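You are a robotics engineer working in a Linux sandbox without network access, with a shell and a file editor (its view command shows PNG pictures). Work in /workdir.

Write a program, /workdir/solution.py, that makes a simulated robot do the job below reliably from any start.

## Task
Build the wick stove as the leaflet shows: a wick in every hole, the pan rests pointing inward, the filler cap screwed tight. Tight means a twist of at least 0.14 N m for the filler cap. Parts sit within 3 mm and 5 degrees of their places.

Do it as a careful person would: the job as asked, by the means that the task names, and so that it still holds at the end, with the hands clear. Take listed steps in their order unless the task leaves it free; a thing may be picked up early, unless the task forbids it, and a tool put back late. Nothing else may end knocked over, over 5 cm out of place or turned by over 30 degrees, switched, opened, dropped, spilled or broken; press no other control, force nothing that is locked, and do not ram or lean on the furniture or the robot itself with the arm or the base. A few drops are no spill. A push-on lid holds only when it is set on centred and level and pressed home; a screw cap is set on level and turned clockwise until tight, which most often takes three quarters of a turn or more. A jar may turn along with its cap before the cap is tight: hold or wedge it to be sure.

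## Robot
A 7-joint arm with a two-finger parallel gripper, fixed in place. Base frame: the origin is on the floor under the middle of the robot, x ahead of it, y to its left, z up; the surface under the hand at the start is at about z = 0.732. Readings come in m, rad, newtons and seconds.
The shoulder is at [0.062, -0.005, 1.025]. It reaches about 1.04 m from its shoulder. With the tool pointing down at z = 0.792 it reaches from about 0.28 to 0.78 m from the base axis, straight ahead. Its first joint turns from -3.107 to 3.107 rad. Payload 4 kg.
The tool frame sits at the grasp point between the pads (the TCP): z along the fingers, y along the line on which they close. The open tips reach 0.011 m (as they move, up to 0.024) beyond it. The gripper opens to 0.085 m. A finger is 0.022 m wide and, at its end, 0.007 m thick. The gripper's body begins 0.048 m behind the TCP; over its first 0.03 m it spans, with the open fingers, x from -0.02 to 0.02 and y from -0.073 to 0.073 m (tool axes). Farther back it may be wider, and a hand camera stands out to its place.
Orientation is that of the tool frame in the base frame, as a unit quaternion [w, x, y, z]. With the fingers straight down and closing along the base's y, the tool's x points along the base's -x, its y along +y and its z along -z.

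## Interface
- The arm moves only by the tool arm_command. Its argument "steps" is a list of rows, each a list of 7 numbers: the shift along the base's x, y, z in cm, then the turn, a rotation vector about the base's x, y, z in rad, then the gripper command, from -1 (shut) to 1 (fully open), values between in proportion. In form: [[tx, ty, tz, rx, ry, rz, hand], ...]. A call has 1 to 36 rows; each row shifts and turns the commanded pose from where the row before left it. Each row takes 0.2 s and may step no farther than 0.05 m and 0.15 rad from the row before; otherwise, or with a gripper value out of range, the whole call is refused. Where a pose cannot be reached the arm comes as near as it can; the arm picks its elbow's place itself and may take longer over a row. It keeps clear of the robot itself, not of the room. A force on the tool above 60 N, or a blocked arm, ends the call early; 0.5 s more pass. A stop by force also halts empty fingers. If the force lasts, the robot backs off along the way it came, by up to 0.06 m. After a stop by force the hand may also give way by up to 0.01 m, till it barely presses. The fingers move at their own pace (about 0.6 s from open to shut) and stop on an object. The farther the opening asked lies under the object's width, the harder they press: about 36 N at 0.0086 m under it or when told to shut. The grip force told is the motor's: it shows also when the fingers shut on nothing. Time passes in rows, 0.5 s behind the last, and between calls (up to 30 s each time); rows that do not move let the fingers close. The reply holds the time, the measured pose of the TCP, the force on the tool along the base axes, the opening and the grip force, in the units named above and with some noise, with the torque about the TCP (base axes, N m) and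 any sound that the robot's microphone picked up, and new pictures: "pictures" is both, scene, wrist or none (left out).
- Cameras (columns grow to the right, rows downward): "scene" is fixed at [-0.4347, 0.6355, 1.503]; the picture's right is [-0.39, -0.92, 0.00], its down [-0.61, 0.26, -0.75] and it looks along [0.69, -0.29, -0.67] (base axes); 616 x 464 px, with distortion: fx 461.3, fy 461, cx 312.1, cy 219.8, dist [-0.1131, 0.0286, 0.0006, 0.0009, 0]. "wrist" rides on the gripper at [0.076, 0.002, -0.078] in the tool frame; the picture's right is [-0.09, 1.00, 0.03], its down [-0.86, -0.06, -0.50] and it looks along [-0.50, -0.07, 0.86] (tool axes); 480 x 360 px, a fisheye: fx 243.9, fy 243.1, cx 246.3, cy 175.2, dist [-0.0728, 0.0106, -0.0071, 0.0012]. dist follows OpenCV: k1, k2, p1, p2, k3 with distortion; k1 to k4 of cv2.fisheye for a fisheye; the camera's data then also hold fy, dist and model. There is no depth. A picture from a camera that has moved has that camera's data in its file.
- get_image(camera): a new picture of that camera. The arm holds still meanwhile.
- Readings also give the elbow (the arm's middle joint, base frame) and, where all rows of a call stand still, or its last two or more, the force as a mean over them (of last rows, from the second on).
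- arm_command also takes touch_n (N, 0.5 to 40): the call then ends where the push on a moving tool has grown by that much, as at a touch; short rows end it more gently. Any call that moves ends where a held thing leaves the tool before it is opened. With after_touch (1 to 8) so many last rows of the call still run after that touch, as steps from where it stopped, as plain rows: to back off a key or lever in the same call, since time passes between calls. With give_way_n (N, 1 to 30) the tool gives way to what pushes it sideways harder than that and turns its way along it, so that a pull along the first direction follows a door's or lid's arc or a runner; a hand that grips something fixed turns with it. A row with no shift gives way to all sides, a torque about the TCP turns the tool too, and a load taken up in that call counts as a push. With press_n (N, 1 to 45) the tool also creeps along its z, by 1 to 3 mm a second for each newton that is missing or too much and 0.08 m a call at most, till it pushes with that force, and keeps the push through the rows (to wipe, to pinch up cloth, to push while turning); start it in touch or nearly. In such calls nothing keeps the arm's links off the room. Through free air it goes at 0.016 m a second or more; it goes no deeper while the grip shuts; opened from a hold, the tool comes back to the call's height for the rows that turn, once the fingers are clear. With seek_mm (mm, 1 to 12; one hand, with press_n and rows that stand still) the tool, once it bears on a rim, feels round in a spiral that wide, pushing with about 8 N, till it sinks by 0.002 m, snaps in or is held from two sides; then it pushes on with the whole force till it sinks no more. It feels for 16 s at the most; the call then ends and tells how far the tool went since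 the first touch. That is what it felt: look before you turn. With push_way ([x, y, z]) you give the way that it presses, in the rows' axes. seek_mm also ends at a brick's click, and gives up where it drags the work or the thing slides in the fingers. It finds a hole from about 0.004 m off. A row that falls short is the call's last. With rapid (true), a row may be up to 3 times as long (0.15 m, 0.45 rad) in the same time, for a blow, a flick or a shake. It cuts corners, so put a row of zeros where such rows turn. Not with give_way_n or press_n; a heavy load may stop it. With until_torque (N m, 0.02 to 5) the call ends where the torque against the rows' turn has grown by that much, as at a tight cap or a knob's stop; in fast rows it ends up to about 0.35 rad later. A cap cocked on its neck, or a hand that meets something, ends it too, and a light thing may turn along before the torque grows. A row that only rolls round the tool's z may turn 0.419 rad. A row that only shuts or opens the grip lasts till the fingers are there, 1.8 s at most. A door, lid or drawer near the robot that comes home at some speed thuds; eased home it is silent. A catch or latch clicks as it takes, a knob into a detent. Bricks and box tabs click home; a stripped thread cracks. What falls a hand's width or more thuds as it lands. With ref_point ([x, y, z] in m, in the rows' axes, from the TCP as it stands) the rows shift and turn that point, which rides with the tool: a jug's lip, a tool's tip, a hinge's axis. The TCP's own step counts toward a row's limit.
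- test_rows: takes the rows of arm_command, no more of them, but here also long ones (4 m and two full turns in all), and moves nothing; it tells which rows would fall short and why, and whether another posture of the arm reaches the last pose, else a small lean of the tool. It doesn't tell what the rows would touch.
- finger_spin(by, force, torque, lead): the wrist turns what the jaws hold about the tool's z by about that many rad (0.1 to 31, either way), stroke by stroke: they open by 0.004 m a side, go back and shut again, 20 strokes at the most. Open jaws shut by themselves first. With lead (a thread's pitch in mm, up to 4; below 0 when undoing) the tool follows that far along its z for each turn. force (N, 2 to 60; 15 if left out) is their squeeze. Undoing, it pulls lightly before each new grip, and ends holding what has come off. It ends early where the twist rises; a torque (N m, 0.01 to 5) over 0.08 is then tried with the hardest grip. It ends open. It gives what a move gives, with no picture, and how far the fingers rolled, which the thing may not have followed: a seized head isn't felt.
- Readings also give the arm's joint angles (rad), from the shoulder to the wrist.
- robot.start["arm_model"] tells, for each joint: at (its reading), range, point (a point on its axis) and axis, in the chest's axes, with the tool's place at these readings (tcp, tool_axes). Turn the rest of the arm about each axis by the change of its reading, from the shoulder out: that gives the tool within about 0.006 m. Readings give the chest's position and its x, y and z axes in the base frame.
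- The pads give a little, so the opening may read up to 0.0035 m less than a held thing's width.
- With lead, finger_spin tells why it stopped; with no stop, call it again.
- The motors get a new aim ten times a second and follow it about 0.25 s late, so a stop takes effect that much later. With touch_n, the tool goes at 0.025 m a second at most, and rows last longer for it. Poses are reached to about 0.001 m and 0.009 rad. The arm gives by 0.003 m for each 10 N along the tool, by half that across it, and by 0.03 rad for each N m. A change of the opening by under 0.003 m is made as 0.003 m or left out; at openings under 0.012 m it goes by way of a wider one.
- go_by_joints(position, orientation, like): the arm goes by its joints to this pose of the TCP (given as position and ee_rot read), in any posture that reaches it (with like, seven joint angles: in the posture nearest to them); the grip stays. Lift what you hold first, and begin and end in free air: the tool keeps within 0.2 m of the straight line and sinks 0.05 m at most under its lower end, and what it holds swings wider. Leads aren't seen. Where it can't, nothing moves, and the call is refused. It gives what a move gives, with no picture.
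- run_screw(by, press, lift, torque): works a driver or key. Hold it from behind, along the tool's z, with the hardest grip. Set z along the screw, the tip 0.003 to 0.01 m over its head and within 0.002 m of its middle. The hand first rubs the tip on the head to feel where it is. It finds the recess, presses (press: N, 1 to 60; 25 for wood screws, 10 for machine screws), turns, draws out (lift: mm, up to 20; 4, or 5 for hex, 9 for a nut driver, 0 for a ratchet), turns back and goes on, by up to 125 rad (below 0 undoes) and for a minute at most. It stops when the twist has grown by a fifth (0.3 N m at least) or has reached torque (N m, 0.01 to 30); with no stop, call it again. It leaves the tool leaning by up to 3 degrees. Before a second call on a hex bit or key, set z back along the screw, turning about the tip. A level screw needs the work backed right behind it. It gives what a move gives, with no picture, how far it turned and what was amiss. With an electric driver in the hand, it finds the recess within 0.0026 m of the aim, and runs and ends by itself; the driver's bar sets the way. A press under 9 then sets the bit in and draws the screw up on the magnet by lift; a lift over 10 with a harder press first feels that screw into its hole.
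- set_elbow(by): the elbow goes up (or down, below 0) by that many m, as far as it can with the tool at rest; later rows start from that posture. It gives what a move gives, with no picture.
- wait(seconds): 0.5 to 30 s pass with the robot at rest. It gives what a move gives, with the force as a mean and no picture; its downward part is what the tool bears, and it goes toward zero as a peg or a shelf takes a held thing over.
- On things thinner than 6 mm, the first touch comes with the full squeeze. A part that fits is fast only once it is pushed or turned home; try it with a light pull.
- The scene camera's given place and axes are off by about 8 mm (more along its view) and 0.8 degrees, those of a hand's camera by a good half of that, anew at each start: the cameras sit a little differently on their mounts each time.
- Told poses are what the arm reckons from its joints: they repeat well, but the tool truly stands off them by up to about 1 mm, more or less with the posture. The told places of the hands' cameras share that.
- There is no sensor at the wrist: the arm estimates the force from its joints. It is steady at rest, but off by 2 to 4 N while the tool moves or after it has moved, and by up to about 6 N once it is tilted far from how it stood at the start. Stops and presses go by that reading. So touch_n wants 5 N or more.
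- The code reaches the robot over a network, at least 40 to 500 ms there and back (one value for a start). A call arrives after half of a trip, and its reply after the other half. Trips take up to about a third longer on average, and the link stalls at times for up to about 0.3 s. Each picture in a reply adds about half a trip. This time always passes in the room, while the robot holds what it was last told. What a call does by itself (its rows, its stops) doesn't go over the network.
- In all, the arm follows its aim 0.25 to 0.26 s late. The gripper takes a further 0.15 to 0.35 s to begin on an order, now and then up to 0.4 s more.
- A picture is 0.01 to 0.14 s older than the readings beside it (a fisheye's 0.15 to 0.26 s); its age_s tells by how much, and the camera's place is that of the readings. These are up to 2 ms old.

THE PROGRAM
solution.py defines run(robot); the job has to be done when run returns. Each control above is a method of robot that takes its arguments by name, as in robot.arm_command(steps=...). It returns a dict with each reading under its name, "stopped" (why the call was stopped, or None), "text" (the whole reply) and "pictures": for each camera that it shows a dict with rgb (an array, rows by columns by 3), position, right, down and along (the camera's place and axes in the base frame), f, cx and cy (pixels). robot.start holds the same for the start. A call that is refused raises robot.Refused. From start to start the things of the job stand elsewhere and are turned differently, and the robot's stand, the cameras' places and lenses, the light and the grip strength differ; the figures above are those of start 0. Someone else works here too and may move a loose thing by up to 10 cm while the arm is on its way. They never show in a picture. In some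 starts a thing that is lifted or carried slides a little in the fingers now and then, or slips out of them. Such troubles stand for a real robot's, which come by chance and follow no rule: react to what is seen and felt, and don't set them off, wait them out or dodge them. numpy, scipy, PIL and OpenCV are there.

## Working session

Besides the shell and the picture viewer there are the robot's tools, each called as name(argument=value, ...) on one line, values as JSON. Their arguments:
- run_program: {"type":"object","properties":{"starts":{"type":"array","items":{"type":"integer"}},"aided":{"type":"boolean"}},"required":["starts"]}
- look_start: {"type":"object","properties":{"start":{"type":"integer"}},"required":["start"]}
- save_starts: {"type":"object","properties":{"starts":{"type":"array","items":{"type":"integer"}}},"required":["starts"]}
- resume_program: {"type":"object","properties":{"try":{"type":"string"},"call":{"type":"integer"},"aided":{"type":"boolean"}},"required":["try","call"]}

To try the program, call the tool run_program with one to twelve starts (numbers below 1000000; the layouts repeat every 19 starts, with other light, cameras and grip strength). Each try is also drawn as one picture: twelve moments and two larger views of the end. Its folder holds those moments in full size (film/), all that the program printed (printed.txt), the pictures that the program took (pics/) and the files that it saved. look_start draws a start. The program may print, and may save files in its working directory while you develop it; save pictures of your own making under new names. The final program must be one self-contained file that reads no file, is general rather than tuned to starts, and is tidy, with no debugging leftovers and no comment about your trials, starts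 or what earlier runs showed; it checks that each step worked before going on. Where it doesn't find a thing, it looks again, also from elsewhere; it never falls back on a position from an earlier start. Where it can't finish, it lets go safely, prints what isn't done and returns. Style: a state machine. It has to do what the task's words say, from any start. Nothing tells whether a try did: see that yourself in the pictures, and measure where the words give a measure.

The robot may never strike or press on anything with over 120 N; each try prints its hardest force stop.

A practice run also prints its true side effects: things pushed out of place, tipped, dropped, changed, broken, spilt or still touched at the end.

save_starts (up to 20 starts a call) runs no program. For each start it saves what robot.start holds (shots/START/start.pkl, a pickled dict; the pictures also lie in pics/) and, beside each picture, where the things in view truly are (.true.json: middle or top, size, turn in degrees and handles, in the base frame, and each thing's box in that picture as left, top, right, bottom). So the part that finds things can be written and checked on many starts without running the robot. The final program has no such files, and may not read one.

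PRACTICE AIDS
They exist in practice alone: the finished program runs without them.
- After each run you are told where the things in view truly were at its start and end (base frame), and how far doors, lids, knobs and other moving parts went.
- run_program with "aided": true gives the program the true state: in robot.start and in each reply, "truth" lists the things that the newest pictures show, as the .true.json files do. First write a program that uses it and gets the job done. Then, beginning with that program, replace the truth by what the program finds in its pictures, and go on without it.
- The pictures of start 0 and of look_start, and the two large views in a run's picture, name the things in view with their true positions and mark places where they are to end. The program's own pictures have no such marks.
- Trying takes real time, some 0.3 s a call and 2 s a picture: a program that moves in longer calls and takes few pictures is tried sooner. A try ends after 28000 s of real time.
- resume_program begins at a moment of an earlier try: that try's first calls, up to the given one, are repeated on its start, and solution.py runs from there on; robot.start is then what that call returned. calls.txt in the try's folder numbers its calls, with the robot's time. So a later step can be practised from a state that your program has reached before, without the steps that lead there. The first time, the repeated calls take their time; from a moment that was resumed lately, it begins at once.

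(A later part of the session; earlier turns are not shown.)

```bash
cd /workdir && sed -n 1,400p src/g_job.py
```

```text
# ---------------------------------------------------------------- the job

class State(Enum):
    CALIBRATE = auto()
    SURVEY = auto()
    SEARCH = auto()
    EXAMINE = auto()
    CHOOSE = auto()
    NUDGE = auto()
    LOCATE = auto()
    PICK = auto()
    CARRY = auto()
    GAUGE = auto()
    SIGHT = auto()
    SEAT = auto()
    RELEASE = auto()
    INSPECT = auto()
    STRAIGHTEN = auto()
    TIGHTEN = auto()
    RECOVER = auto()
    FINISH = auto()
    DONE = auto()


class Job:
    """The state machine: each state is a method that returns the next state."""

    PATIENCE = 16            # setbacks with one part before the job is given up

    def __init__(self, robot):
        self.robot, self.arm = robot, Arm(robot)
        self.bench = None
        self.steps = leaflet()
        self.area = None     # the piece of the bench that the work took up at first
        self.outset = []     # the pictures of the first survey
        self.overview = []   # those of the last survey
        self.suspects = []   # where a part that is missing may be
        self.part = None     # the thing to be fitted next
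        self.stroke = None   # how it is pushed, if it cannot be taken where it is
        self.grip = None     # how it is taken
        self.spin = None     # its turn where it is taken, later its turn on the seat
        self.held = None     # its pose in the tool frame, while it is held
        self.gauged = False  # whether that pose has been checked against several pictures
        self.looks = 0       # how often its seat is still to be looked at, should it go missing
        self.setbacks = 0    # since the last part was fitted
        self.straightened = 0
        self.tight = False

    def run(self):
        state = State.CALIBRATE
        while state is not State.DONE:
            try:
                state = getattr(self, state.name.lower())()
            except (Trouble, self.robot.Refused) as trouble:
                print(f"{self.step.name if self.steps else 'stove'}, {state.name.lower()}: {trouble}")
                self.setbacks += 1
                if state is State.FINISH:
                    state = State.DONE
                else:
                    state = State.RECOVER if self.setbacks < self.PATIENCE + 3 else State.FINISH
        left = [step.name for step in self.steps if step.final]
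        print("Not done: " + ", ".join(left) if left else "The stove is built.")

    @property
    def step(self):
        return self.steps[0]

    @property
    def seat_pose(self):
        return self.bench.tank.pose @ self.step.seat

    # ------------------------------------------------------------ moving and looking

    def go(self, goal):
        """Takes the tool to goal, as low as the things on the way allow."""
        arm = self.arm
        points = hand_points(round(arm.gap, 3))[::2]
        arm.pivot = np.zeros(3)
        if self.held:
            points = np.vstack([points, self.held.apply(self.step.kind.points)])
            arm.pivot = self.held.p
        things = self.bench.things() if self.bench else []
        far = level_distance(goal.p, arm.pose.p) > 0.12 or goal.R[:, 2] @ arm.pose.R[:, 2] < 0.85
        if far:
            arm.unwind()
        if far and not self.held:
            arm.raise_elbow()
        floor = (self.bench.level if self.bench else BENCH_GUESS) + (0.12 if far else 0.02)
        for height in min(goal.p[2], arm.pose.p[2]) + np.arange(0, 0.4, 0.02):
            route = arm.route(goal, height)
            swept = (pose.apply(points) for pose in route[1][::-2])
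            if all(p[:, 2].min() > floor and clearances(p, things).min(initial=1) > 0.02 for p in swept):
                break
        arm.follow(route)

    def look(self, target, distance, yaw, pitch=0.0):
        """A picture of target from so far beyond the TCP; from farther where there is no room, or others' things may stand."""
        arm, points = self.arm, hand_points(round(self.arm.opening, 3))
        distance += np.clip(-1.5 * self.area.depth(target), 0, 0.2)
        for more in np.arange(0, 0.2, 0.02):
            pose = arm.view(target, np.array([0.015, 0, distance + more]), arm.allowed(target, yaw), pitch)
            if clearances(pose.apply(points), self.bench.things()).min() > 0.015 and arm.leeway(pose) > 0:
                break
        self.go(pose)
        return arm.shoot()

    def overlook(self, azimuth, radius, level):
        """A picture of the bench from high above a place, given by its direction and distance from the shoulder."""
        place = at_height(self.arm.shoulder + radius * heading(azimuth), level + 0.30)
        self.go(self.arm.within_reach(Pose(place, pointing_down(azimuth + np.pi / 2, -8 * DEG)), place))
        return self.arm.shoot()

    def measure_tank(self, shots, others=()):
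        """Brings the tank's pose up to date. Tells whether the pictures show it near where it was."""
        tank = self.bench.tank
        match = Match(TANK, tank.pose, shots, self.bench.things()[1:] + list(others))
        if match.weight < 20:
            return False
        pose, score = match.best(freedom(0.0015, yaw=0.01), caution=1 / match.weight)
        note("tank", pose, score, match.weight)
        if score > 0.4:
            tank.pose = pose
        return score > 0.4

    def find_tank(self):
        """Makes sure of the tank from above, and finds it anew if it has been moved."""
        tank, was = self.bench.tank, self.bench.tank.pose

        def view(side):
            return self.look(tank.middle, 0.27 + 0.1 * bool(self.held), self.arm.azimuth(tank.middle) + side * DEG)

        for side in (90, -90, 150):
            shot = view(side)
            if self.measure_tank([shot]):
                if level_distance(tank.pose.p, was.p) < 0.003:
                    tank.pose = was
                return
            for _, rim in find(TANK_RIM, [shot], was.p, 0.1, 1)[:1]:
                tank.pose = upright(rim.pose.p, was.yaw)
                shots = [view(side), view(side + 180)]
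                tank.pose = face_neck(shots, tank.pose, 1 * DEG)
                if self.measure_tank(shots):
                    return
            tank.pose = was
        raise Trouble("the tank is not to be seen")

    # ------------------------------------------------------------ getting to know the bench

    def glimpse_tank(self):
        """Roughly where the tank's top is: by the fixed camera, or else by the hand's."""
        around = at_height(self.arm.shoulder, BENCH_GUESS + BODY[1])
        spot = spot_tank(Shot(self.robot.get_image(camera="scene")["pictures"]["scene"]), around, 0.9)
        if spot is not None and self.setbacks % 3 < 2:
            return spot
        first = self.arm.azimuth(self.robot.start["position"])
        for azimuth in np.clip(first + np.array([0, -25, 25, -50, 50]) * DEG, -110 * DEG, 110 * DEG):
            spot = spot_tank(self.overlook(azimuth, 0.55, BENCH_GUESS + 0.02), around + 0.55 * heading(azimuth), 0.25)
            if spot is not None:
                return spot
        raise Trouble("the tank is not to be seen")

    def calibrate(self):
        """Finds the tank, and by its holes the bench's height and the error of the camera's mount."""
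        arm, spot = self.arm, self.glimpse_tank()
        azimuth, tank, mount, shots, sightings, miss = arm.azimuth(spot), None, np.zeros(6), [], [], 1.0
        way = -DEG if self.setbacks % 2 == 0 else DEG
        for side, aim, pitch, roll in [(30, (0.03, 0, 0.22), 0, 0), (60, (0.01, 0, 0.13), 0, 0),
                                       (110, (0.04, 0, 0.14), -25, 0), (150, (0.03, 0.06, 0.13), 0, 0),
                                       (195, (0.03, 0, 0.15), 20, 0), (240, (0.03, -0.06, 0.13), 0, 0),
                                       (280, (0.03, 0, 0.15), 0, -22), (320, (0.06, 0, 0.13), 0, 0)]:
            self.go(arm.view(spot + UP * 0.02, np.array(aim), azimuth + side * way, pitch * DEG, roll * DEG))
            shot = arm.shoot().correct(mount)
            shots.append(shot)
            if tank is None:
                spot = spot_tank(shot, spot, 0.13)
                tank = spot is not None and match_holes(shot, upright(spot - UP * BODY[1]), 0.02)
            here = tank and match_holes(shot, tank, 0.015)
            if not here:
                raise Trouble("the tank's holes are not to be seen")
            seen = hole_sightings(shot, here)
            if seen:
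                sightings.append((shot, seen))
            if len(sightings) > 1:
                mount, tank, miss = fit_mount(sightings, tank, mount)
        if len(sightings) < 5 or miss > 0.4:
            raise Trouble("the views of the tank do not agree")
        burner = tank.apply(circle(0.055, SEAT[1], 36))
        grey = np.median(np.vstack([shot.correct(mount).colours(burner)[0] for shot in shots]), 0)
        arm.mount, arm.white = mount, grey / grey.mean()
        for shot in shots:
            shot.rgb /= arm.white
        tank = face_neck(shots, tank, 45 * DEG)
        self.bench = Bench(tank)
        note("cal", tank, miss)
        self.setbacks = 0
        return State.SURVEY

    def survey(self):
        """Goes over the whole bench, from new places after a setback, and lists what stands on it."""
        bench = self.bench
        wanted = Counter(step.kind for step in self.steps)
        self.arm.grip(FULL_GAP)
        if self.overview:
            self.find_tank()
            wanted = Counter(thing.kind for thing in bench.loose if not bench.is_stray(thing))
        wanted[BOTTLE] = 4
        middle = self.arm.azimuth(bench.tank.pose.p) + (0, 7, -7)[self.setbacks % 3] * DEG
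        radii = (0.40, 0.60) if self.setbacks % 4 < 2 else (0.33, 0.66)
        shots = [self.overlook(middle + side * DEG, radii[0], bench.level) for side in (40, 20, 0, -20, -40)]
        shots += [self.overlook(middle + side * DEG, radii[1], bench.level) for side in range(-45, 46, 15)]
        self.outset, self.overview, bench.loose = self.outset or shots, shots, []
        for kind, least in LEAST_RATING.items():
            found = find(kind, shots, bench.tank.pose.p, 0.6, wanted[kind] + 3, bench.things()) if wanted[kind] else []
            for rating, thing in found:
                if len(bench.waiting(kind)) < wanted[kind] and rating > least and bench.is_free(thing):
                    note("survey " + kind.name, thing.pose, rating, kind=kind)
                    bench.loose.append(thing)
            if kind in RACKS:
                bench.place_rack(kind, complete=len(bench.waiting(kind)) == sum(step.kind is kind for step in leaflet()))
        self.area = self.area or bench.area()
        return State.SEARCH

    def promise(self, rating, thing):
        """How likely thing is to be the missing part: less so far from the work, or if it lay there before the work began."""
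        bench = self.bench
        if bench.is_known(thing) or not 0.25 < level_distance(thing.middle, self.arm.shoulder) < 0.95:
            return 0.0
        if bench.homes and bench.is_stray(thing):
            before = refine(thing.kind, [thing.pose], self.outset, partial(Match, thing.kind), [freedom(0.001, 0.001, 0.02)])
            rating -= max(before[0][0] - 0.6 * rating, 0)
        return rating / LEAST_RATING[thing.kind] + min(self.area.depth(thing.middle) + 0.1, 0)

    def search(self):
        """Where a part is missing, lists the places at which the survey's pictures may show it."""
        bench, kind = self.bench, self.step.kind
        guesses = [bench.seated(step).pose for step in self.steps if step.kind is kind]
        if len(bench.waiting(kind)) >= len(guesses):
            return State.CHOOSE
        guesses += [thing.pose for _, thing in find(kind, self.overview, bench.tank.pose.p, 0.6, len(guesses))[:15]]
        found = fit_fallen(kind, guesses + fallen_guesses(kind, self.overview, bench), self.overview, bench)
        found = best_of([(self.promise(rating, thing), thing) for rating, thing in found[:40]], 4 + self.setbacks // 2)
        note("search", found[0][1].pose if found else bench.tank.pose, *(rating for rating, _ in found[:5]), kind=kind)
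        self.suspects = [thing for promise, thing in found if promise > 0.5]
        return State.EXAMINE

    def examine(self):
        """Looks from four sides at the next place where the part may be."""
        arm, bench, kind = self.arm, self.bench, self.step.kind
        if not self.suspects:
            return State.CHOOSE
        suspect, arm.opening = self.suspects.pop(0), FULL_GAP
        distance, pitch = 0.10 + 0.7 * kind.size, (10 if kind in DISCS else -8) * DEG
        with bench.assuming(suspect):
            shots = [self.look(suspect.middle, distance, arm.azimuth(suspect.middle) + side * DEG, pitch)
                     for side in (45, 135, 225, 315)]
        rating, thing = fit_closely(suspect, shots, bench)
        note("examine", thing.pose, rating, thing.middle[2] * 1000 - bench.level * 1000, kind=kind)
        if rating < SURE_RATING[kind]:
            seats = [step for step in self.steps if step.kind is kind and bench.seated(step).is_about(suspect)]
            thing = fit_seated(seats[0], shots, bench) if seats else None
        if thing and not bench.is_known(thing):
            bench.loose.append(bench.laid_flat(squared(thing)))
            self.suspects = []
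        return State.EXAMINE

    # ------------------------------------------------------------ taking a part

    def planner(self, part=None):
        return Planner(self.arm, self.bench, part or self.part, slack=bool(self.held))

    def put_aside(self, places, cost, limit=np.inf):
        """Puts in a step that sets the part down for a new grip, if one costs less than limit."""
        costs = [cost(place) for place in places]
        if min(costs, default=np.inf) < limit:
            self.steps.insert(0, places[np.argmin(costs)])
            note("stage", self.seat_pose, min(costs), *self.step.seat.p, self.step.seat.tilt / DEG)

    def choose(self):
        """Picks out the part for the next step: a stray one first, and of the pan rests the one that is hardest to fit."""
        if not self.steps or self.setbacks >= self.PATIENCE:
            return State.FINISH
        bench, kind = self.bench, self.step.kind
        parts = sorted(bench.waiting(kind), key=lambda part: level_distance(part.pose.p, self.arm.shoulder))
        if not parts:
            raise Trouble("no such part is to be seen")
        if kind is REST or any(map(bench.is_stray, parts)):
            costs = np.array([[min(planner.plan(planner.part, step)[0], 99) for step in self.steps if step.kind is kind]
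                              for planner in map(self.planner, parts)])
            first, seat = max(zip(*linear_sum_assignment(costs)), key=lambda pair: (bench.is_stray(parts[pair[0]]), costs[pair]))
            self.steps.insert(0, self.steps.pop(seat))
            parts.insert(0, parts.pop(first))
        for planner in map(self.planner, parts):
            self.part, direct = planner.part, planner.plan(planner.part, self.step)[0]
            places = planner.places_aside(self.steps) if direct == np.inf or not self.part.pose.stands else []
            self.put_aside(places, partial(planner.detour, self.part, self.step, []), direct)
            if direct == np.inf and self.step.final:
                self.put_aside(places, partial(planner.detour, self.part, self.step, places))
            if direct < np.inf or not self.step.final:
                return State.LOCATE
            stuck = not (self.part.pose.stands and kind.sunk) and all(planner.plan(self.part, place)[0] == np.inf for place in places)
            self.stroke = stuck and planner.nudge()
            if self.stroke:
                return State.NUDGE
        raise Trouble("the hand cannot get at the part")

    def nudge(self):
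        """Pushes a part that the fingers cannot get round into the open."""
        arm, (start, end) = self.arm, self.stroke
        note("nudge", start, *(end.p - start.p), 180 - start.tilt / DEG)
        self.bench.misses.append(start)
        arm.grip(0.0)
        self.go(arm.within_reach(start.shifted(UP * 0.05), start.p))
        if arm.line(start, step=0.005, touch_n=8) and not arm.pose.near(start, 0.003, 0.03):
            raise Trouble("the fingers met something on the way down")
        arm.settle(start, 0.0007)
        arm.line(end, step=0.005, touch_n=8)
        arm.line(arm.pose.shifted(0.1 * (start.p - end.p)))
        arm.line(arm.pose.shifted(UP * LIFT), step=0.008)
        self.bench.loose.remove(self.part)
        self.setbacks += 1
        return State.SURVEY

    def stand_by(self):
        """Goes to a little above the place from which the fingers come round the part."""
        pose = self.part.pose @ self.spin
        stance, away = pose @ self.grip.pose, pose.R @ self.grip.away
        self.go(self.arm.within_reach(stance.shifted(at_height(1.3 * away, max(0.055, away[2]))), stance.p))

    def locate(self):
        """Looks at the part from close by, last from right above the grip."""
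        arm, bench, part = self.arm, self.bench, self.part
        _, self.grip, self.spin = self.planner().plan(part, self.step)
        tool, shots = part.pose @ self.spin @ self.grip.pose, []
        note("plan", tool, _, 180 - self.grip.pose.tilt / DEG, 180 - tool.tilt / DEG, self.grip.width * 1000)
        arm.opening = max(self.grip.opening, 0.05)
        free = freedom(0.002, yaw=0.0 if part.pose.stands else 0.02)
        if part.kind is REST and part.pose.stands:
            shots.append(self.look(part.pose.apply([0.01, 0, 0.10]), 0.13, yaw_of(tool.R) + 60 * DEG))
            free = freedom(0.002, 0.0005, 0.015, 0.03)
        self.stand_by()
        shots.append(arm.shoot())
        pose, score = Match(part.kind, part.pose, shots, bench.things(without=part)).best(free, rounds=12)
        note("locate", pose, score, tint_of(part.kind, pose, shots), kind=part.kind)
        if score * tint_of(part.kind, pose, shots) < (0.2 if bench.is_stray(part) else 0.27):
            bench.loose.remove(part)
            raise Trouble("the part is not where it was")
        part.pose = pose
        return State.PICK

    def take_hold(self):
        """Brings the open fingers round the part and shuts them."""
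        arm, part, grip = self.arm, self.part, self.grip
        stance, before = part.pose @ self.spin @ grip.pose, part.pose @ self.spin @ grip.before
        self.bench.misses.append(stance)
        arm.opening = grip.opening
        if arm.line(before, step=0.008, touch_n=12):
            raise Trouble("the fingers met something on the way down")
        arm.settle(before, 0.001)
        if arm.line(stance, step=0.005, touch_n=8) and not arm.pose.near(stance, 0.002, 0.03):
            arm.line(before, step=0.008)
            raise Trouble("the fingers met something on the way in")
        arm.settle(stance, 0.0007)
        spare = stance.apply(hand_points(grip.opening))[:, 2].min() - self.bench.level
        if spare < 0.002:    # only a touch tells the bench's height well enough for so low a grip
            arm.line(stance.shifted(-UP * 0.006), step=0.001, touch_n=6)
            stance = stance.raised_to(arm.pose.p[2] + spare)
        arm.grip(0.0)
        self.held = grip.pose.inverse().shifted(-stance.local(arm.pose.p) * [1, 0, 1])
        self.check_grip()
        self.bench.misses.pop()

    def pick(self):
        bench, part = self.bench, self.part
        self.take_hold()
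        self.gauged = False
        bench.loose.remove(part)
        if not bench.is_stray(part):
            bench.homes.append(Thing(part.kind, upright(part.pose.p, part.pose.yaw)))
        self.arm.line((part.pose @ self.spin @ self.grip.pose).shifted(UP * LIFT), step=0.008)
        self.check_grip()
        return State.CARRY

    @property
    def holding(self):
        return self.held is not None and max(0.6 * self.grip.width - 0.001, 0.001) < self.arm.gap < self.grip.width + 0.005

    @property
    def by_edges(self):
        """Whether a pan rest is held by its narrow sides, where it swings easily."""
        return self.step.kind is REST and self.grip.width > 0.01

    def check_grip(self):
        if not self.holding:
            raise Trouble("the part is not in the fingers")

    def slip(self, shots, swings=(-24, -16, -10, -5, 5, 10, 16, 24)):
        """A round part's new pose in the tool frame, where the pictures show that it has slipped; else None."""
        tool = self.arm.pose
        part = Thing(self.step.kind, tool @ self.held)
        shots = [shot.moved_to(tool) for shot in shots]
```

```bash
cd /workdir && sed -n 400,660p src/g_job.py
```

```text
        shots = [shot.moved_to(tool) for shot in shots]
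        pose = fit_slipped(part, part.pose.apply(self.grip.contact), shots, self.bench.things(), swings)
        note("track", part.pose, kind=part.kind)
        note("slid", pose, len(shots), *(1000 * (pose.p - part.pose.p)), kind=part.kind) if pose else 0
        return pose and tool.inverse() @ pose

    # ------------------------------------------------------------ fitting a part

    def over_seat(self, height):
        """The tool's pose that holds the part so far above its seat."""
        return (self.seat_pose @ self.spin @ self.held.inverse()).shifted(UP * height)

    def above_seat(self):
        return (self.arm.pose @ self.held).p[2] - self.seat_pose.p[2]

    def delivery(self, step):
        """The cost of setting the part that is held on this step's seat, and its turn there."""
        grip = replace(self.grip, pose=self.held.inverse())
        return self.planner().best_stance(self.bench.seated(step), grip, grip.width + 0.002, step.hover)

    def approach(self):
        """Goes to above the seat, the last of the way gently."""
        cost, self.spin = self.delivery(self.step)
        if cost == np.inf:
            raise Trouble("the hand cannot get at the seat")
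        self.go(self.over_seat(self.step.hover + 0.02))
        self.arm.line(self.over_seat(self.step.hover), step=0.005, touch_n=7)

    def carry(self):
        """Brings the part over its seat, and looks at both until they are in line."""
        arm, step = self.arm, self.step
        self.approach()
        doubtful = step.on_tank
        for _ in range(5):
            shot = arm.shoot()
            self.check_grip()
            if step.kind is not REST and step.seat.stands and not self.gauged and (self.setbacks or self.slip([shot])):
                return State.GAUGE
            if step.on_tank and not self.measure_tank([shot], [Thing(step.kind, arm.pose @ self.held)]) and doubtful:
                self.find_tank()
                self.approach()
                doubtful = False
            elif arm.pose.near(self.over_seat(step.hover), 0.003, 0.02):
                return State.SIGHT if self.by_edges and step.seat.stands else State.SEAT
            else:
                self.approach()
        raise Trouble("the part does not line up with its seat")

    def gauge(self):
        """Finds how a round part hangs in the fingers, from pictures of it against different backgrounds."""
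        arm, shots = self.arm, []
        for offset in [*circle(0.03, 0.03, 4), UP * 0.03]:
            pose = arm.within_reach(self.over_seat(self.step.hover).shifted(offset))
            if len(shots) < 4 and self.planner().crowding(pose, arm.gap) < 1:
                self.go(pose)
                shots.append(arm.shoot())
        self.check_grip()
        self.held, self.gauged = self.slip(shots or [arm.shoot()]) or self.held, True
        return State.CARRY

    def sight(self):
        """Finds how a pan rest hangs that is held by its edges, from pictures of its foot clear of the dark socket."""
        arm, seat, matches = self.arm, self.seat_pose, []
        ahead = -np.sign(seat.R[:, 1] @ arm.pose.R[:, 0])
        for offset in ([-0.04, 0, 0.012], [0, 0.015 * ahead, 0.012]):
            self.go(self.over_seat(self.step.hover).shifted(seat.R @ offset))
            shot = arm.shoot()
            matches.append(Match(REST, arm.pose @ self.held, [shot], held=True, top=0.045))
        self.check_grip()
        pose, offsets = arm.pose @ self.held, level_grid(np.zeros(3), 0.015, 0.0003).reshape(-1, 3) * [0.2, 1, 0]
        scores = sum(match.rate(mover(offsets @ match.pose.R.T)) for match in matches) - 10 * np.abs(offsets[:, 1])
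        swing = np.cross(offsets[scores.argmax()], self.grip.contact) / (self.grip.contact @ self.grip.contact)
        note("sight", pose, *(1000 * offsets[scores.argmax()])[:2], scores.max() / 2, kind=REST)
        self.held = self.held @ Pose(self.grip.contact, turn(swing)) @ Pose(-self.grip.contact)
        self.go(self.over_seat(self.step.hover + 0.012))
        return State.SEAT

    def peck(self, offset):
        """Lifts the part off, and lowers it so far beside its seat until it touches."""
        arm = self.arm
        arm.line(arm.pose.shifted(UP * 0.003))
        arm.settle(self.over_seat(self.above_seat()).shifted(offset))
        if not arm.line(self.over_seat(-0.01).shifted(offset), step=0.002, touch_n=6):
            raise Trouble("the part meets nothing where its seat should be")
        note("touch", self.arm.pose, *(1000 * self.seat_pose.local((arm.pose @ self.held).p))[::-1])

    def has_entered(self):
        """Whether the part has got past the rim of its seat; one that seems not to may only have slid."""
        self.check_grip()
        early = self.above_seat() - self.step.entry
        if self.step.kind is REST and early > 0.0025:
            self.held = self.held.shifted(-early * self.arm.pose.R[2])
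            raise Trouble("the part has slid in the fingers")
        if self.step.kind in TUBES + DISCS and self.above_seat() > 0.003:
            self.held = self.slip([self.arm.shoot()], swings=()) or self.held
        return self.above_seat() <= max(0.55 * self.step.entry, self.step.entry - 0.006, 0.003)

    def feel_for_seat(self):
        """Pecks, each time where the seat is most likely to be, then feels in spirals. Tells whether the part went in."""
        if self.step.kind is REST:
            play, pecks, spirals = (0.0006, 30, []) if self.by_edges else (0.0006, 8, [0, 0.006, -0.005])
        else:
            play, pecks, spirals = (0.0011, 12, [0]) if self.gauged else (0.0011, 5, [])
        offsets = level_grid(np.zeros(3), 0.004, 0.0002)
        odds = np.exp(-np.linalg.norm(offsets, axis=-1) / 0.0012)
        for _ in range(pecks):
            self.peck(offsets[peaks(blur(odds, 2), 1, 1)[0]])
            if not self.step.entry or self.has_entered():
                return True
            odds *= 1 - np.exp(-(level_distance(offsets, (self.arm.pose @ self.held).p - self.seat_pose.p) / play) ** 2)
        for inward in spirals:
            self.peck(inward * self.seat_pose.R[:, 0])
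            self.arm.rest(4, press_n=10, seek_mm=5, push_way=[0, 0, -1])
            note("seek", self.arm.pose, self.above_seat() * 1000)
            if self.has_entered():
                return True
        return False

    def seat(self):
        """Lowers the part into its seat and presses it home."""
        self.arm.line(self.over_seat(self.step.entry + 0.002), step=0.005, touch_n=6)
        if not self.feel_for_seat():
            raise Trouble("the part does not go in")
        if self.step.final and self.step.kind is not CAP:
            self.arm.rest(5, press_n=12, push_way=[0, 0, -1])
            note("press", self.arm.pose, self.above_seat() * 1000)
        return State.RELEASE

    def release(self):
        arm, step = self.arm, self.step
        if step.kind is not CAP and step.final:
            arm.line(arm.pose.shifted(UP * 0.002))
        away = (arm.pose @ self.held).R @ self.grip.away
        arm.grip(self.grip.release)
        self.held, arm.pivot = None, np.zeros(3)
        arm.line(arm.pose.shifted(away), step=0.008)
        if step.final:
            self.looks = 2
            return State.INSPECT
        self.suspects = [self.bench.seated(self.steps.pop(0))]
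        self.setbacks += 1
        return State.EXAMINE

    def inspect(self):
        """Looks from two sides whether the part sits in its place."""
        arm, bench, step = self.arm, self.bench, self.step
        self.looks -= 1
        arm.opening = max(arm.opening, 0.06)
        part, yaw = bench.seated(step), yaw_of(arm.pose.R)
        side = (80 if arm.twist(arm.pose) < 70 * DEG else -80) * DEG
        with bench.assuming(part):
            shots = [self.look(part.pose.apply(UP * step.kind.height), 0.10, yaw + angle) for angle in (0, side)]
            if not self.measure_tank(shots):
                self.find_tank()
        part = fit_seated(step, shots, bench)
        if part is None:
            raise Trouble("the part is not to be seen in its place")
        if step.kind is CAP and not self.tight:
            return State.TIGHTEN
        if step.kind is REST and part.pose.tilt > 1.7 * DEG and self.straightened < 2:
            self.part = part
            return State.STRAIGHTEN
        bench.fitted.append(self.steps.pop(0))
        self.setbacks, self.looks, self.straightened, bench.misses = 0, 0, 0, []
        return State.CHOOSE

    def straighten(self):
        """Sets upright a pan rest that leans as far as the play of its socket lets it."""
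        self.straightened += 1
        _, grip, self.spin = self.planner().plan(self.part, self.step)
        if grip is None:
            return State.INSPECT
        self.grip = grip
        self.stand_by()
        self.take_hold()
        self.arm.settle(self.over_seat(-0.001), 0.0007)
        return State.RELEASE

    def sector(self, place):
        """Where the hand has most room to turn above place: the yaw to begin at, and how far it may go clockwise."""
        yaws = self.arm.azimuth(place) - np.arange(30, 335, 5) * DEG
        points, things = hand_points(0.045), self.bench.things()[1:]
        gaps = np.array([clearances(Pose(place, pointing_down(yaw)).apply(points), things).min() for yaw in yaws])
        options = [(min(gaps[i:i + n + 1].min(), 0.025) * n ** 0.5 - 0.002 * abs(wrap(yaws[i] - yaw_of(self.arm.pose.R))), i, n)
                   for n in (3, 6, 9, 12, 16, 20, 24) for i in range(len(yaws) - n)]
        _, i, n = max(options)
        return yaws[i], n * 5 * DEG

    def tighten(self):
        """Screws the cap down in strokes, within the sector where the hand has room, until the twist is there."""
        arm, step, grip = self.arm, self.step, grips(CAP)[0].pose
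        yaw, stroke = self.sector((self.seat_pose @ grip).p - UP * 0.009)
        note("stroke", arm.pose, stroke / DEG)

        def stance():
            return Pose((self.seat_pose @ grip).p, pointing_down(yaw))

        arm.opening, self.looks, turned = grips(CAP)[0].opening, self.PATIENCE, 0.0
        self.go(stance().shifted(UP * 0.025))
        if arm.line(stance(), step=0.008, touch_n=8):
            raise Trouble("the fingers met something on the way down")
        while turned < 30:
            arm.settle(stance(), 0.0007)
            reply = arm.take(self.robot.finger_spin(by=stroke, force=20, torque=CAP_TWIST, lead=1000 * LEAD))
            arm.opening, rolled = arm.gap, abs(reply["fingers rolled"])
            turned += rolled
            step.seat = step.seat.raised_to(max(step.seat.p[2] - LEAD * rolled / (2 * np.pi), CAP_DOWN))
            if reply["stopped"]:
                break
            back = (yaw - yaw_of(arm.pose.R) + 0.3) % (2 * np.pi) - 0.3
            arm.send([[0, 0, 0, 0, 0, back / 6]] * 6)
        note("tight", arm.pose, turned, step.seat.p[2] * 1000)
        if "torque asked" not in (reply["stopped"] or ""):
            raise Trouble("the cap is not tight")
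        self.tight, step.seat = True, step.seat.raised_to(CAP_DOWN)
        arm.line(arm.pose.shifted(UP * 0.02), step=0.008)
        return State.INSPECT

    # ------------------------------------------------------------ after a trouble, and at the end

    def recover(self):
        """Gets the hand clear, and takes the step up again at the state that suits."""
        arm = self.arm
        arm.rest(2)
        if self.holding:
            self.gauged = False
            arm.line(arm.pose.shifted(UP * np.clip(self.step.hover - self.above_seat(), 0.01, 0.09)), step=0.008)
            arm.unwind()
            if not self.step.final or self.setbacks % 3 == 0 or self.setbacks > self.PATIENCE:
                self.steps = [step for step in self.steps if step.final]
                self.put_aside(self.planner().places_aside(self.steps), lambda place: self.delivery(place)[0])
            return State.CARRY
        if self.held:
            arm.grip(max(self.grip.release, arm.gap + 0.008))
        self.held, arm.pivot = None, np.zeros(3)
        arm.line(arm.within_reach(arm.pose.shifted(UP * 0.04)), step=0.008)
        arm.unwind()
        if self.setbacks >= self.PATIENCE:
            return State.FINISH
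        if self.bench is None:
            return State.CALIBRATE
        if self.looks > 0:
            return State.INSPECT
        if self.suspects:
            return State.EXAMINE
        self.steps = [step for step in self.steps if step.final]
        return State.SURVEY

    def finish(self):
        """Sets down what may still be held, and takes the hand away."""
        arm = self.arm
        if self.holding:
            arm.line(arm.pose.raised_to(self.bench.level), step=0.01, touch_n=6)
            arm.grip(self.grip.release)
        self.held = None
        self.go(arm.pose.raised_to(ALOFT))
        return State.DONE


def run(robot):
    Job(robot).run()
```

```bash
cd /workdir && cat src/f_plan.py
```

```text
# ---------------------------------------------------------------- the steps, and how to hold their parts

@dataclass(eq=False)
class Step:
    """A part and its seat in the tank's frame. A step that is not final only sets the part down for a new grip."""
    name: str
    kind: Kind
    seat: Pose
    entry: float         # how far above its seat the part meets the tank
    hover: float         # how far above its seat it is lined up
    final: bool = True

    @property
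    def on_tank(self):
        return np.hypot(*self.seat.p[:2]) < BODY[0]


def leaflet():
    return [Step("filler cap", CAP, upright(FITTING_RING * heading(0.0) + UP * 0.0614), 0.0046, 0.020),
            *(Step(f"wick {i + 1}", WICK, upright(place), 0.028, 0.040) for i, place in enumerate(circle(HOLE_RING, 0.042))),
            Step("wide sleeve", WIDE, upright(UP * 0.060), 0.010, 0.052),
            Step("narrow sleeve", NARROW, upright(UP * 0.070), 0.010, 0.087),
            Step("flame spreader", SPREADER, upright(UP * 0.152), 0.008, 0.022),
            Step("wind shield", SHIELD, upright(UP * 0.052), 0.010, 0.075),
            *(Step(f"pan rest {i + 1}", REST, upright(FITTING_RING * heading(angle) + UP * 0.051, angle + np.pi), 0.027, 0.040)
              for i, angle in enumerate(SOCKET_ANGLES))]


@cache
def hand_points(gap):
    """Points all over the hand, in the tool frame."""
    points = []
    for limits in hand_boxes(gap).reshape(-1, 3, 2):
        spacing = 0.007 if limits[2, 1] > -0.02 else 0.013
        grid = np.stack(np.meshgrid(*(np.linspace(a, b, int((b - a) / spacing) + 2) for a, b in limits)), -1)
        points.append(grid[((grid == limits[:, 0]) | (grid == limits[:, 1])).any(-1)])
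    return np.vstack(points)


def clearances(points, things):
    """How near each thing comes to the points; what is far away counts as 0.05."""
    gaps, squares = np.full(len(things), 0.05), (points ** 2).sum(1)
    for i, thing in enumerate(things):
        middle = thing.middle
        near = points[squares - points @ (2 * middle) < (thing.kind.size + 0.025) ** 2 - middle @ middle]
        if len(near):
            gaps[i] = min(thing.distance(near).min(), 0.05)
    return gaps


@dataclass(eq=False)
class Grip:
    """The fingers on a part, in the part's frame."""
    pose: Pose           # of the tool
    contact: np.ndarray  # a point on the line between the pads
    away: np.ndarray     # the shift that takes the open fingers clear of the part
    cost: float
    width: float         # the opening with the part between the pads
    opening: float       # on the way in
    release: float       # on the way out

    @property
    def before(self):
        return self.pose.shifted(self.away)


def holds(kind, gaps, low, inset, places=((0, 0),), yaws=(0,), cost=0.0):
    """Grips from a part's top, at many slants.

    low is the height of the fingertips' lowest corner. The middle of the contact lies inset from their end, over a place.
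    """
    for pitch, yaw, place in product(np.arange(-48, 49, 4) * DEG, yaws, places):
        R = pointing_down(yaw * DEG, pitch)
        contact = np.array([*place, low + 0.011 * abs(np.sin(pitch)) + inset * np.cos(pitch)])
        pose = Pose(contact - (tip_reach(gaps[0]) - inset) * R[:, 2], R)
        yield Grip(pose, contact, UP * (kind.height - low + 0.006), cost + 2.5 * abs(pitch) + 0.8 * pitch ** 2, *gaps)


def pinches(kind, width, across, heights, depths, cost=0.0):
    """Grips from all sides that close along across, on the part's axis; the fingertips reach a depth beyond it."""
    first = np.array([np.roll(across, -1), across, np.cross(np.roll(across, -1), across)]).T
    angles = [0] if across[2] else np.add.outer([0, 90, 180, 270], [0, 13, 26, 37, 45, 53, 64, 77]).ravel() * DEG
    for angle, height, depth, corner in product(angles, heights, depths, (0, -1, 1)):
        inset = depth / np.hypot(1, corner)
        R = first @ turn([0, angle, 0])
        pose = Pose(UP * height - R @ [corner * (0.011 - inset), 0, tip_reach(width) - inset], R)
        total = cost + 0.002 / depth + 0.3 * abs(corner) + 30 * abs(height - heights[0])
        yield Grip(pose, UP * height, -R[:, 2] * (0.025 + depth + width / 2), total, width, width + 0.009, width + 0.007)


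@cache
def grips(kind, fallen=False):
    """All the ways to take a part, the plainest first."""
    plain = {CAP: [holds(kind, (0.030, 0.048, 0.040), 0.004, 0.006)],
             WICK: [holds(kind, (0.012, 0.028, 0.018), 0.0405, 0.006)],
             WIDE: [holds(kind, (0.0035, 0.018, 0.014), 0.063, 0.010, ((0, -0.0468), (0, 0.0468)))],
             NARROW: [holds(kind, (0.056, 0.072, 0.064), 0.071, 0.009)],
             SPREADER: [holds(kind, (0.014, 0.032, 0.026), 0.013, 0.006)],
             SHIELD: [holds(kind, (0.003, 0.018, 0.012), 0.077, 0.009, ((0, -0.066), (0, 0.066)))],
             REST: [holds(kind, (0.005, 0.022, 0.018), 0.107, 0.018, ((0.006, 0),), (0, 180)),
                    holds(kind, (0.058, 0.074, 0.068), 0.119, 0.014, ((0.0215, 0),), (90, -90), cost=2.0)]}
    others = {CAP: [pinches(kind, 0.030, (0, 1, 0), (0.010, 0.006), (0.007,))],
              WICK: [pinches(kind, 0.012, (0, 1, 0), (0.040, 0.046, 0.033), (0.009, 0.0043)),
                     pinches(kind, 0.008, (0, 1, 0), (0.014,), (0.004,), cost=3.0),
                     *(pinches(kind, 0.058, (0, 0, way), (0.029,), (0.004,), cost=3.0) for way in (1, -1))],
              WIDE: [holds(kind, (0.0035, 0.018, 0.014), 0.068, 0.008, ((0, -0.0468), (0, 0.0468)), cost=0.2)],
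              NARROW: [pinches(kind, 0.055, (0, 1, 0), (0.045, 0.075, 0.02), (0.014,))],
              SPREADER: [pinches(kind, 0.060, (0, 1, 0), (0.0095,), (0.009,))],
              REST: [*(pinches(kind, 0.015, (way, 0, 0), (0.088, 0.11, 0.06, 0.035, 0.012), (0.008, 0.0017)) for way in (1, -1)),
                     *(pinches(kind, 0.005, (0, way, 0), (0.095, 0.125, 0.06), (0.014, 0.006)) for way in (1, -1))]}
    ways = sorted(chain(*plain[kind], *others.get(kind, []) * fallen), key=lambda grip: grip.cost)
    return [grip for grip in ways if kind.distance(grip.pose.apply(hand_points(grip.opening - 0.001))).min() > 0.001]


@cache
def turns(kind):
    """The turns that leave a part as it is: about its axis and, for a tube, end for end."""
    spins = [upright(np.zeros(3), yaw) for yaw in ([0] if kind is REST else np.arange(0, 360, 15) * DEG)]
    return spins + [kind.flip @ spin for spin in spins if kind in TUBES]


# ---------------------------------------------------------------- the bench

class Bench:
    """What is known of the things on the bench."""

    def __init__(self, tank):
        self.tank = Thing(TANK, tank)
        self.loose = []      # parts that wait, and what stands about
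        self.fitted = []     # the steps that are done
        self.racks = {}      # for a kind of part, the block that it waits in
        self.homes = []      # the parts as they stood when they were taken
        self.misses = []     # the tool's poses at which the part in hand was not got

    @property
    def level(self):
        return self.tank.pose.p[2]

    def seated(self, step):
        return Thing(step.kind, self.tank.pose @ step.seat)

    def things(self, without=None):
        loose = [thing for thing in self.loose if thing is not without]
        return [self.tank, *map(self.seated, self.fitted), *self.racks.values(), *loose]

    def waiting(self, kind):
        return [thing for thing in self.loose if thing.kind is kind]

    @contextmanager
    def assuming(self, thing):
        """Counts thing among those on the bench for a while, so that the hand keeps clear of it."""
        self.loose.append(thing)
        try:
            yield
        finally:
            self.loose.remove(thing)

    def room(self, points):
        """How far each point is from the bench and from the things near it."""
        room = points[..., 2] - self.level
        for thing in self.things():
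            near = ((points - thing.middle) ** 2).sum(-1) < (thing.kind.size + 0.03) ** 2
            if near.any():
                room[near] = np.minimum(room[near], thing.distance(points[near]))
        return room

    def area(self, *more):
        """The piece of the bench that the work takes up, widened to hold more points."""
        own = [thing.middle + circle(thing.kind.radius, 0) for thing in self.things() + self.homes if thing.kind is not BOTTLE]
        return Area(own + list(more))

    def is_stray(self, thing):
        """Whether thing does anything but stand on the bench or in its rack."""
        return thing.pose.tilt > 6 * DEG or abs(thing.pose.p[2] - self.level - thing.kind.foot) > 0.003

    def is_known(self, thing):
        return any(map(thing.is_about, self.things()))

    def is_free(self, thing, without=None):
        """Whether thing can stand where it seems to, with the things that are known."""
        for other in self.things(without):
            same = other.kind is thing.kind
            apart = min(2 * thing.kind.radius, 0.03) if same else 0.7 * max(thing.kind.radius, other.kind.radius)
            if other not in self.racks.values() and level_distance(thing.middle, other.middle) < apart:
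                return False
        return self.room(thing.middle[None])[0] > -0.002 and level_distance(thing.middle, self.tank.pose.p) > BODY[0]

    def place_rack(self, kind, complete):
        """Puts the block under the parts of this kind, which stand in rows along it, unless it is known better."""
        feet = np.array([thing.pose.p for thing in self.waiting(kind)])
        if len(feet) and (complete or kind not in self.racks or self.racks[kind].distance(feet).max() > 0):
            along = np.linalg.svd(feet - feet.mean(0))[2][0]
            self.racks[kind] = Thing(RACKS[kind], upright(at_height(feet.mean(0), self.level), bearing(along)))

    def laid_flat(self, thing):
        """The thing set exactly flat on the bench, if it nearly is so."""
        R = thing.pose.R
        side = np.abs(R[2]).argmax()
        slant = np.cross(R[:, side] * np.sign(R[2, side]), UP)
        R = turn(slant) @ R
        pose = Pose(thing.middle - R[:, 2] * thing.kind.height / 2, R)
        gap = pose.apply(thing.kind.points)[:, 2].min() - self.level
        flat = np.linalg.norm(slant) * thing.kind.size < 0.003 and abs(gap) < 0.0025
        return Thing(thing.kind, pose.shifted(-UP * gap)) if flat else thing


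class Area:
    """The smallest convex piece of the bench that holds the given points."""

    def __init__(self, points):
        self.sides = ConvexHull(np.vstack(points)[:, :2]).equations

    def depth(self, points):
        return -(points[..., :2] @ self.sides[:, :2].T + self.sides[:, 2]).max(-1)


class Planner:
    """Weighs the ways to take one part and to set it down, with the bench as it is now.

    With slack the limits are a little wider, so that a plan still holds when the part is in the fingers.
    """

    def __init__(self, arm, bench, part, slack=False):
        self.arm, self.bench, self.part, self.slack = arm, bench, part, slack
        self.things = bench.things(without=part)
        own = part.middle + circle(part.kind.radius, 0)
        self.area, self.lane = bench.area(own), bench.area(own, arm.shoulder + circle(0.2, 0))
        self.seated, self.best_stance, self.plan = cache(bench.seated), cache(self.best_stance), cache(self.plan)

    def strain(self, tool, rise):
        """How awkward it is for the arm to stand at tool and to rise from there; infinite where it cannot."""
        arm, lean = self.arm, np.pi - tool.tilt
        if lean > (56 + 3 * self.slack) * DEG:
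            return np.inf
        ends = tool, tool.shifted(UP * rise)
        far, leeway, twist = max(map(arm.stretch, ends)), min(map(arm.leeway, ends)), abs(arm.twist(tool))
        if max(far - REACH, 0.04 * lean - leeway) > 0.006 * self.slack or twist > (162 + 6 * self.slack) * DEG:
            return np.inf
        outside = max(-self.lane.depth(tool.apply([0, 0, -0.22])), 0)
        misses = sum(tool.near(miss, 0.015, 25 * DEG) for miss in self.bench.misses)
        return 60 * max(far - REACH + 0.015, 0) + 0.1 * twist + 0.6 * lean ** 2 + 60 * outside + 2 * misses

    def crowding(self, tool, gap):
        """How little room the hand has at tool; infinite where it has none."""
        points, least = tool.apply(hand_points(gap)), 0.001 - 0.002 * self.slack
        if points[:, 2].min() < self.bench.level + least - 0.0005:
            return np.inf
        gaps = clearances(points, self.things)
        tight = np.clip(1 - gaps / 0.025, 0, None) ** 2
        return 1.3 * tight.max() + (0.3 * tight + tight ** 4).sum() if gaps.min() >= least else np.inf

    def best_stance(self, thing, grip, gap, rise):
        """The cost of the best way to stand at thing with this grip, and the turn of thing that it takes."""
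        best, spins = (np.inf, None), turns(thing.kind)
        strains = [self.strain(thing.pose @ spin @ grip.pose, rise) for spin in spins]
        for i in np.argsort(strains):
            stance, before = thing.pose @ spins[i] @ grip.pose, thing.pose @ spins[i] @ grip.before
            if strains[i] < best[0] and (cost := strains[i] + self.crowding(stance, gap)) < best[0]:
                if thing.pose.stands or self.strain(before, 0) + self.crowding(before, gap) < np.inf:
                    best = (cost, spins[i])
        return best

    def plan(self, part, step):
        """The grip that suits both the part's place and its seat: its cost, the grip, and the turn for taking it."""
        best, others = (np.inf, None, None), [thing for thing in self.bench.loose if thing is not self.part]
        if clearances(self.seated(step).pose.apply(part.kind.points), others).min(initial=1) < 0.001:
            return best
        for grip in grips(part.kind, not (part.pose.stands and step.seat.stands)):
            taking = (part, grip, grip.opening, LIFT)
            setting = (self.seated(step), grip, grip.width + 0.005, step.hover + 0.012)
            cost = grip.cost
            for stance in (taking, setting) if part is self.part else (setting, taking):
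                if cost < best[0]:
                    cost += self.best_stance(*stance)[0]
            if cost < best[0]:
                best = (cost, grip, self.best_stance(*taking)[1])
        return best

    def detour(self, part, step, places, place):
        """The cost of fitting part by way of place and, if need be, of another of the places, where it stands."""
        first, there = self.plan(part, place)[0], self.seated(place)
        rest = self.plan(there, step)[0] if first < np.inf else 0
        if rest == np.inf and not place.seat.stands:
            rest = min((self.detour(there, step, [], other) for other in places if other.seat.stands), default=rest)
        return first + 1.5 + 4 * level_distance(part.middle, there.middle) + rest

    def free_spots(self):
        """Places among the work's own things with room to lay the part down, near it and at an easy reach."""
        grid, racks = level_grid(self.bench.tank.pose.p, 0.5, 0.02), self.bench.racks.values()
        room = np.min([thing.distance(grid) if thing in racks else level_distance(grid, thing.middle) - thing.kind.radius
                       for thing in self.things], 0)
        room = np.minimum(room, self.area.depth(grid) + 0.04) - 0.5 * self.part.kind.size
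        score = np.minimum(room, 0.07) - 0.2 * np.abs(level_distance(grid, self.arm.shoulder) - 0.54)
        score -= 0.1 * level_distance(grid, self.part.middle) + (room < 0)
        return [grid[index] for index in peaks(score, 3, 5) if room[index] > 0]

    def has_room(self, pose):
        points = pose.apply(self.part.kind.points)
        return clearances(points, self.things).min() > 0.01 and self.area.depth(points).min() > -0.04

    def places_aside(self, steps):
        """Steps that set the part down for a new grip: on an open seat, where such a part stood, or on its side."""
        step, kind, bench = steps[0], self.part.kind, self.bench
        poses = [home.pose @ upright(np.zeros(3), yaw) for home in bench.homes for yaw in (0, np.pi)[:1 + (kind is REST)]
                 if home.kind is kind and bench.is_free(home, self.part)]
        for spot in [] if self.part.pose.stands else self.free_spots():
            yaws = self.arm.azimuth(spot) + np.array([0, 45, -45, 90, -90]) * DEG
            tilt = (75 if kind is SPREADER else 90) * DEG      # from there the spreader tips onto its foot
            poses += filter(self.has_room, (pose.shifted(spot) for pose in lying_poses(kind, yaws, tilt)))
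        places = [replace(other, name=step.name, final=False) for other in steps[1:] if other.kind is kind]
        for pose in poses:
            entry = kind.sunk * pose.stands
            places.append(replace(step, seat=bench.tank.pose.inverse() @ pose, entry=entry, hover=entry + 0.013, final=False))
        return places

    def nudge(self):
        """A stroke of the shut fingers that pushes the part into the open: the tool's poses at its start and end."""
        random, part, fingers = np.random.default_rng(0), self.part, hand_points(0.0)
        body, best = part.pose.apply(part.kind.points), (np.inf, None)
        for way in circle(1, 0, 24):
            rooms = [clearances(body + way * length, self.things).min() for length in np.arange(0, 0.071, 0.01)]
            there = part.middle + way * 0.07
            if min(rooms) < min(rooms[0], 0) - 0.002 or self.area.depth(there) < min(self.area.depth(part.middle), 0.01):
                continue
            outcome = 30 * abs(level_distance(there, self.arm.shoulder) - 0.54) - 200 * rooms[-1]
            for _ in range(200):
                spot = part.pose.apply(UP * part.kind.height * random.uniform(0.15, 0.85))
                tool = Pose(np.zeros(3), pointing_down(*random.uniform(-1, 1, 3) * [np.pi, 0.6, 0.35]))
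                tips = tool.apply(fingers)
                tips = tips[tips[:, 2] < tips[:, 2].min() + 0.003]
                low = max(spot[2] - 0.002, self.bench.level + 0.0015)
                tool = tool.shifted(at_height(spot - tips.mean(0), low - tips[:, 2].min()))
                while clearances(tool.apply(fingers), [part])[0] < 0.004:
                    tool = tool.shifted(-0.003 * way)
                cost = outcome + 100 * abs(np.cross(spot - part.middle, way)[2]) + 2 * self.strain(tool, LIFT)
                for length in (0, 0.08, 0.04, 0.02, 0.06):
                    if cost < best[0]:
                        cost += 0.4 * self.crowding(tool.shifted(way * length), 0.0)
                if cost + self.strain(tool.shifted(way * 0.08), LIFT) < best[0]:
                    best = (cost, (tool, tool.shifted(way * 0.08)))
        return best[1]
```

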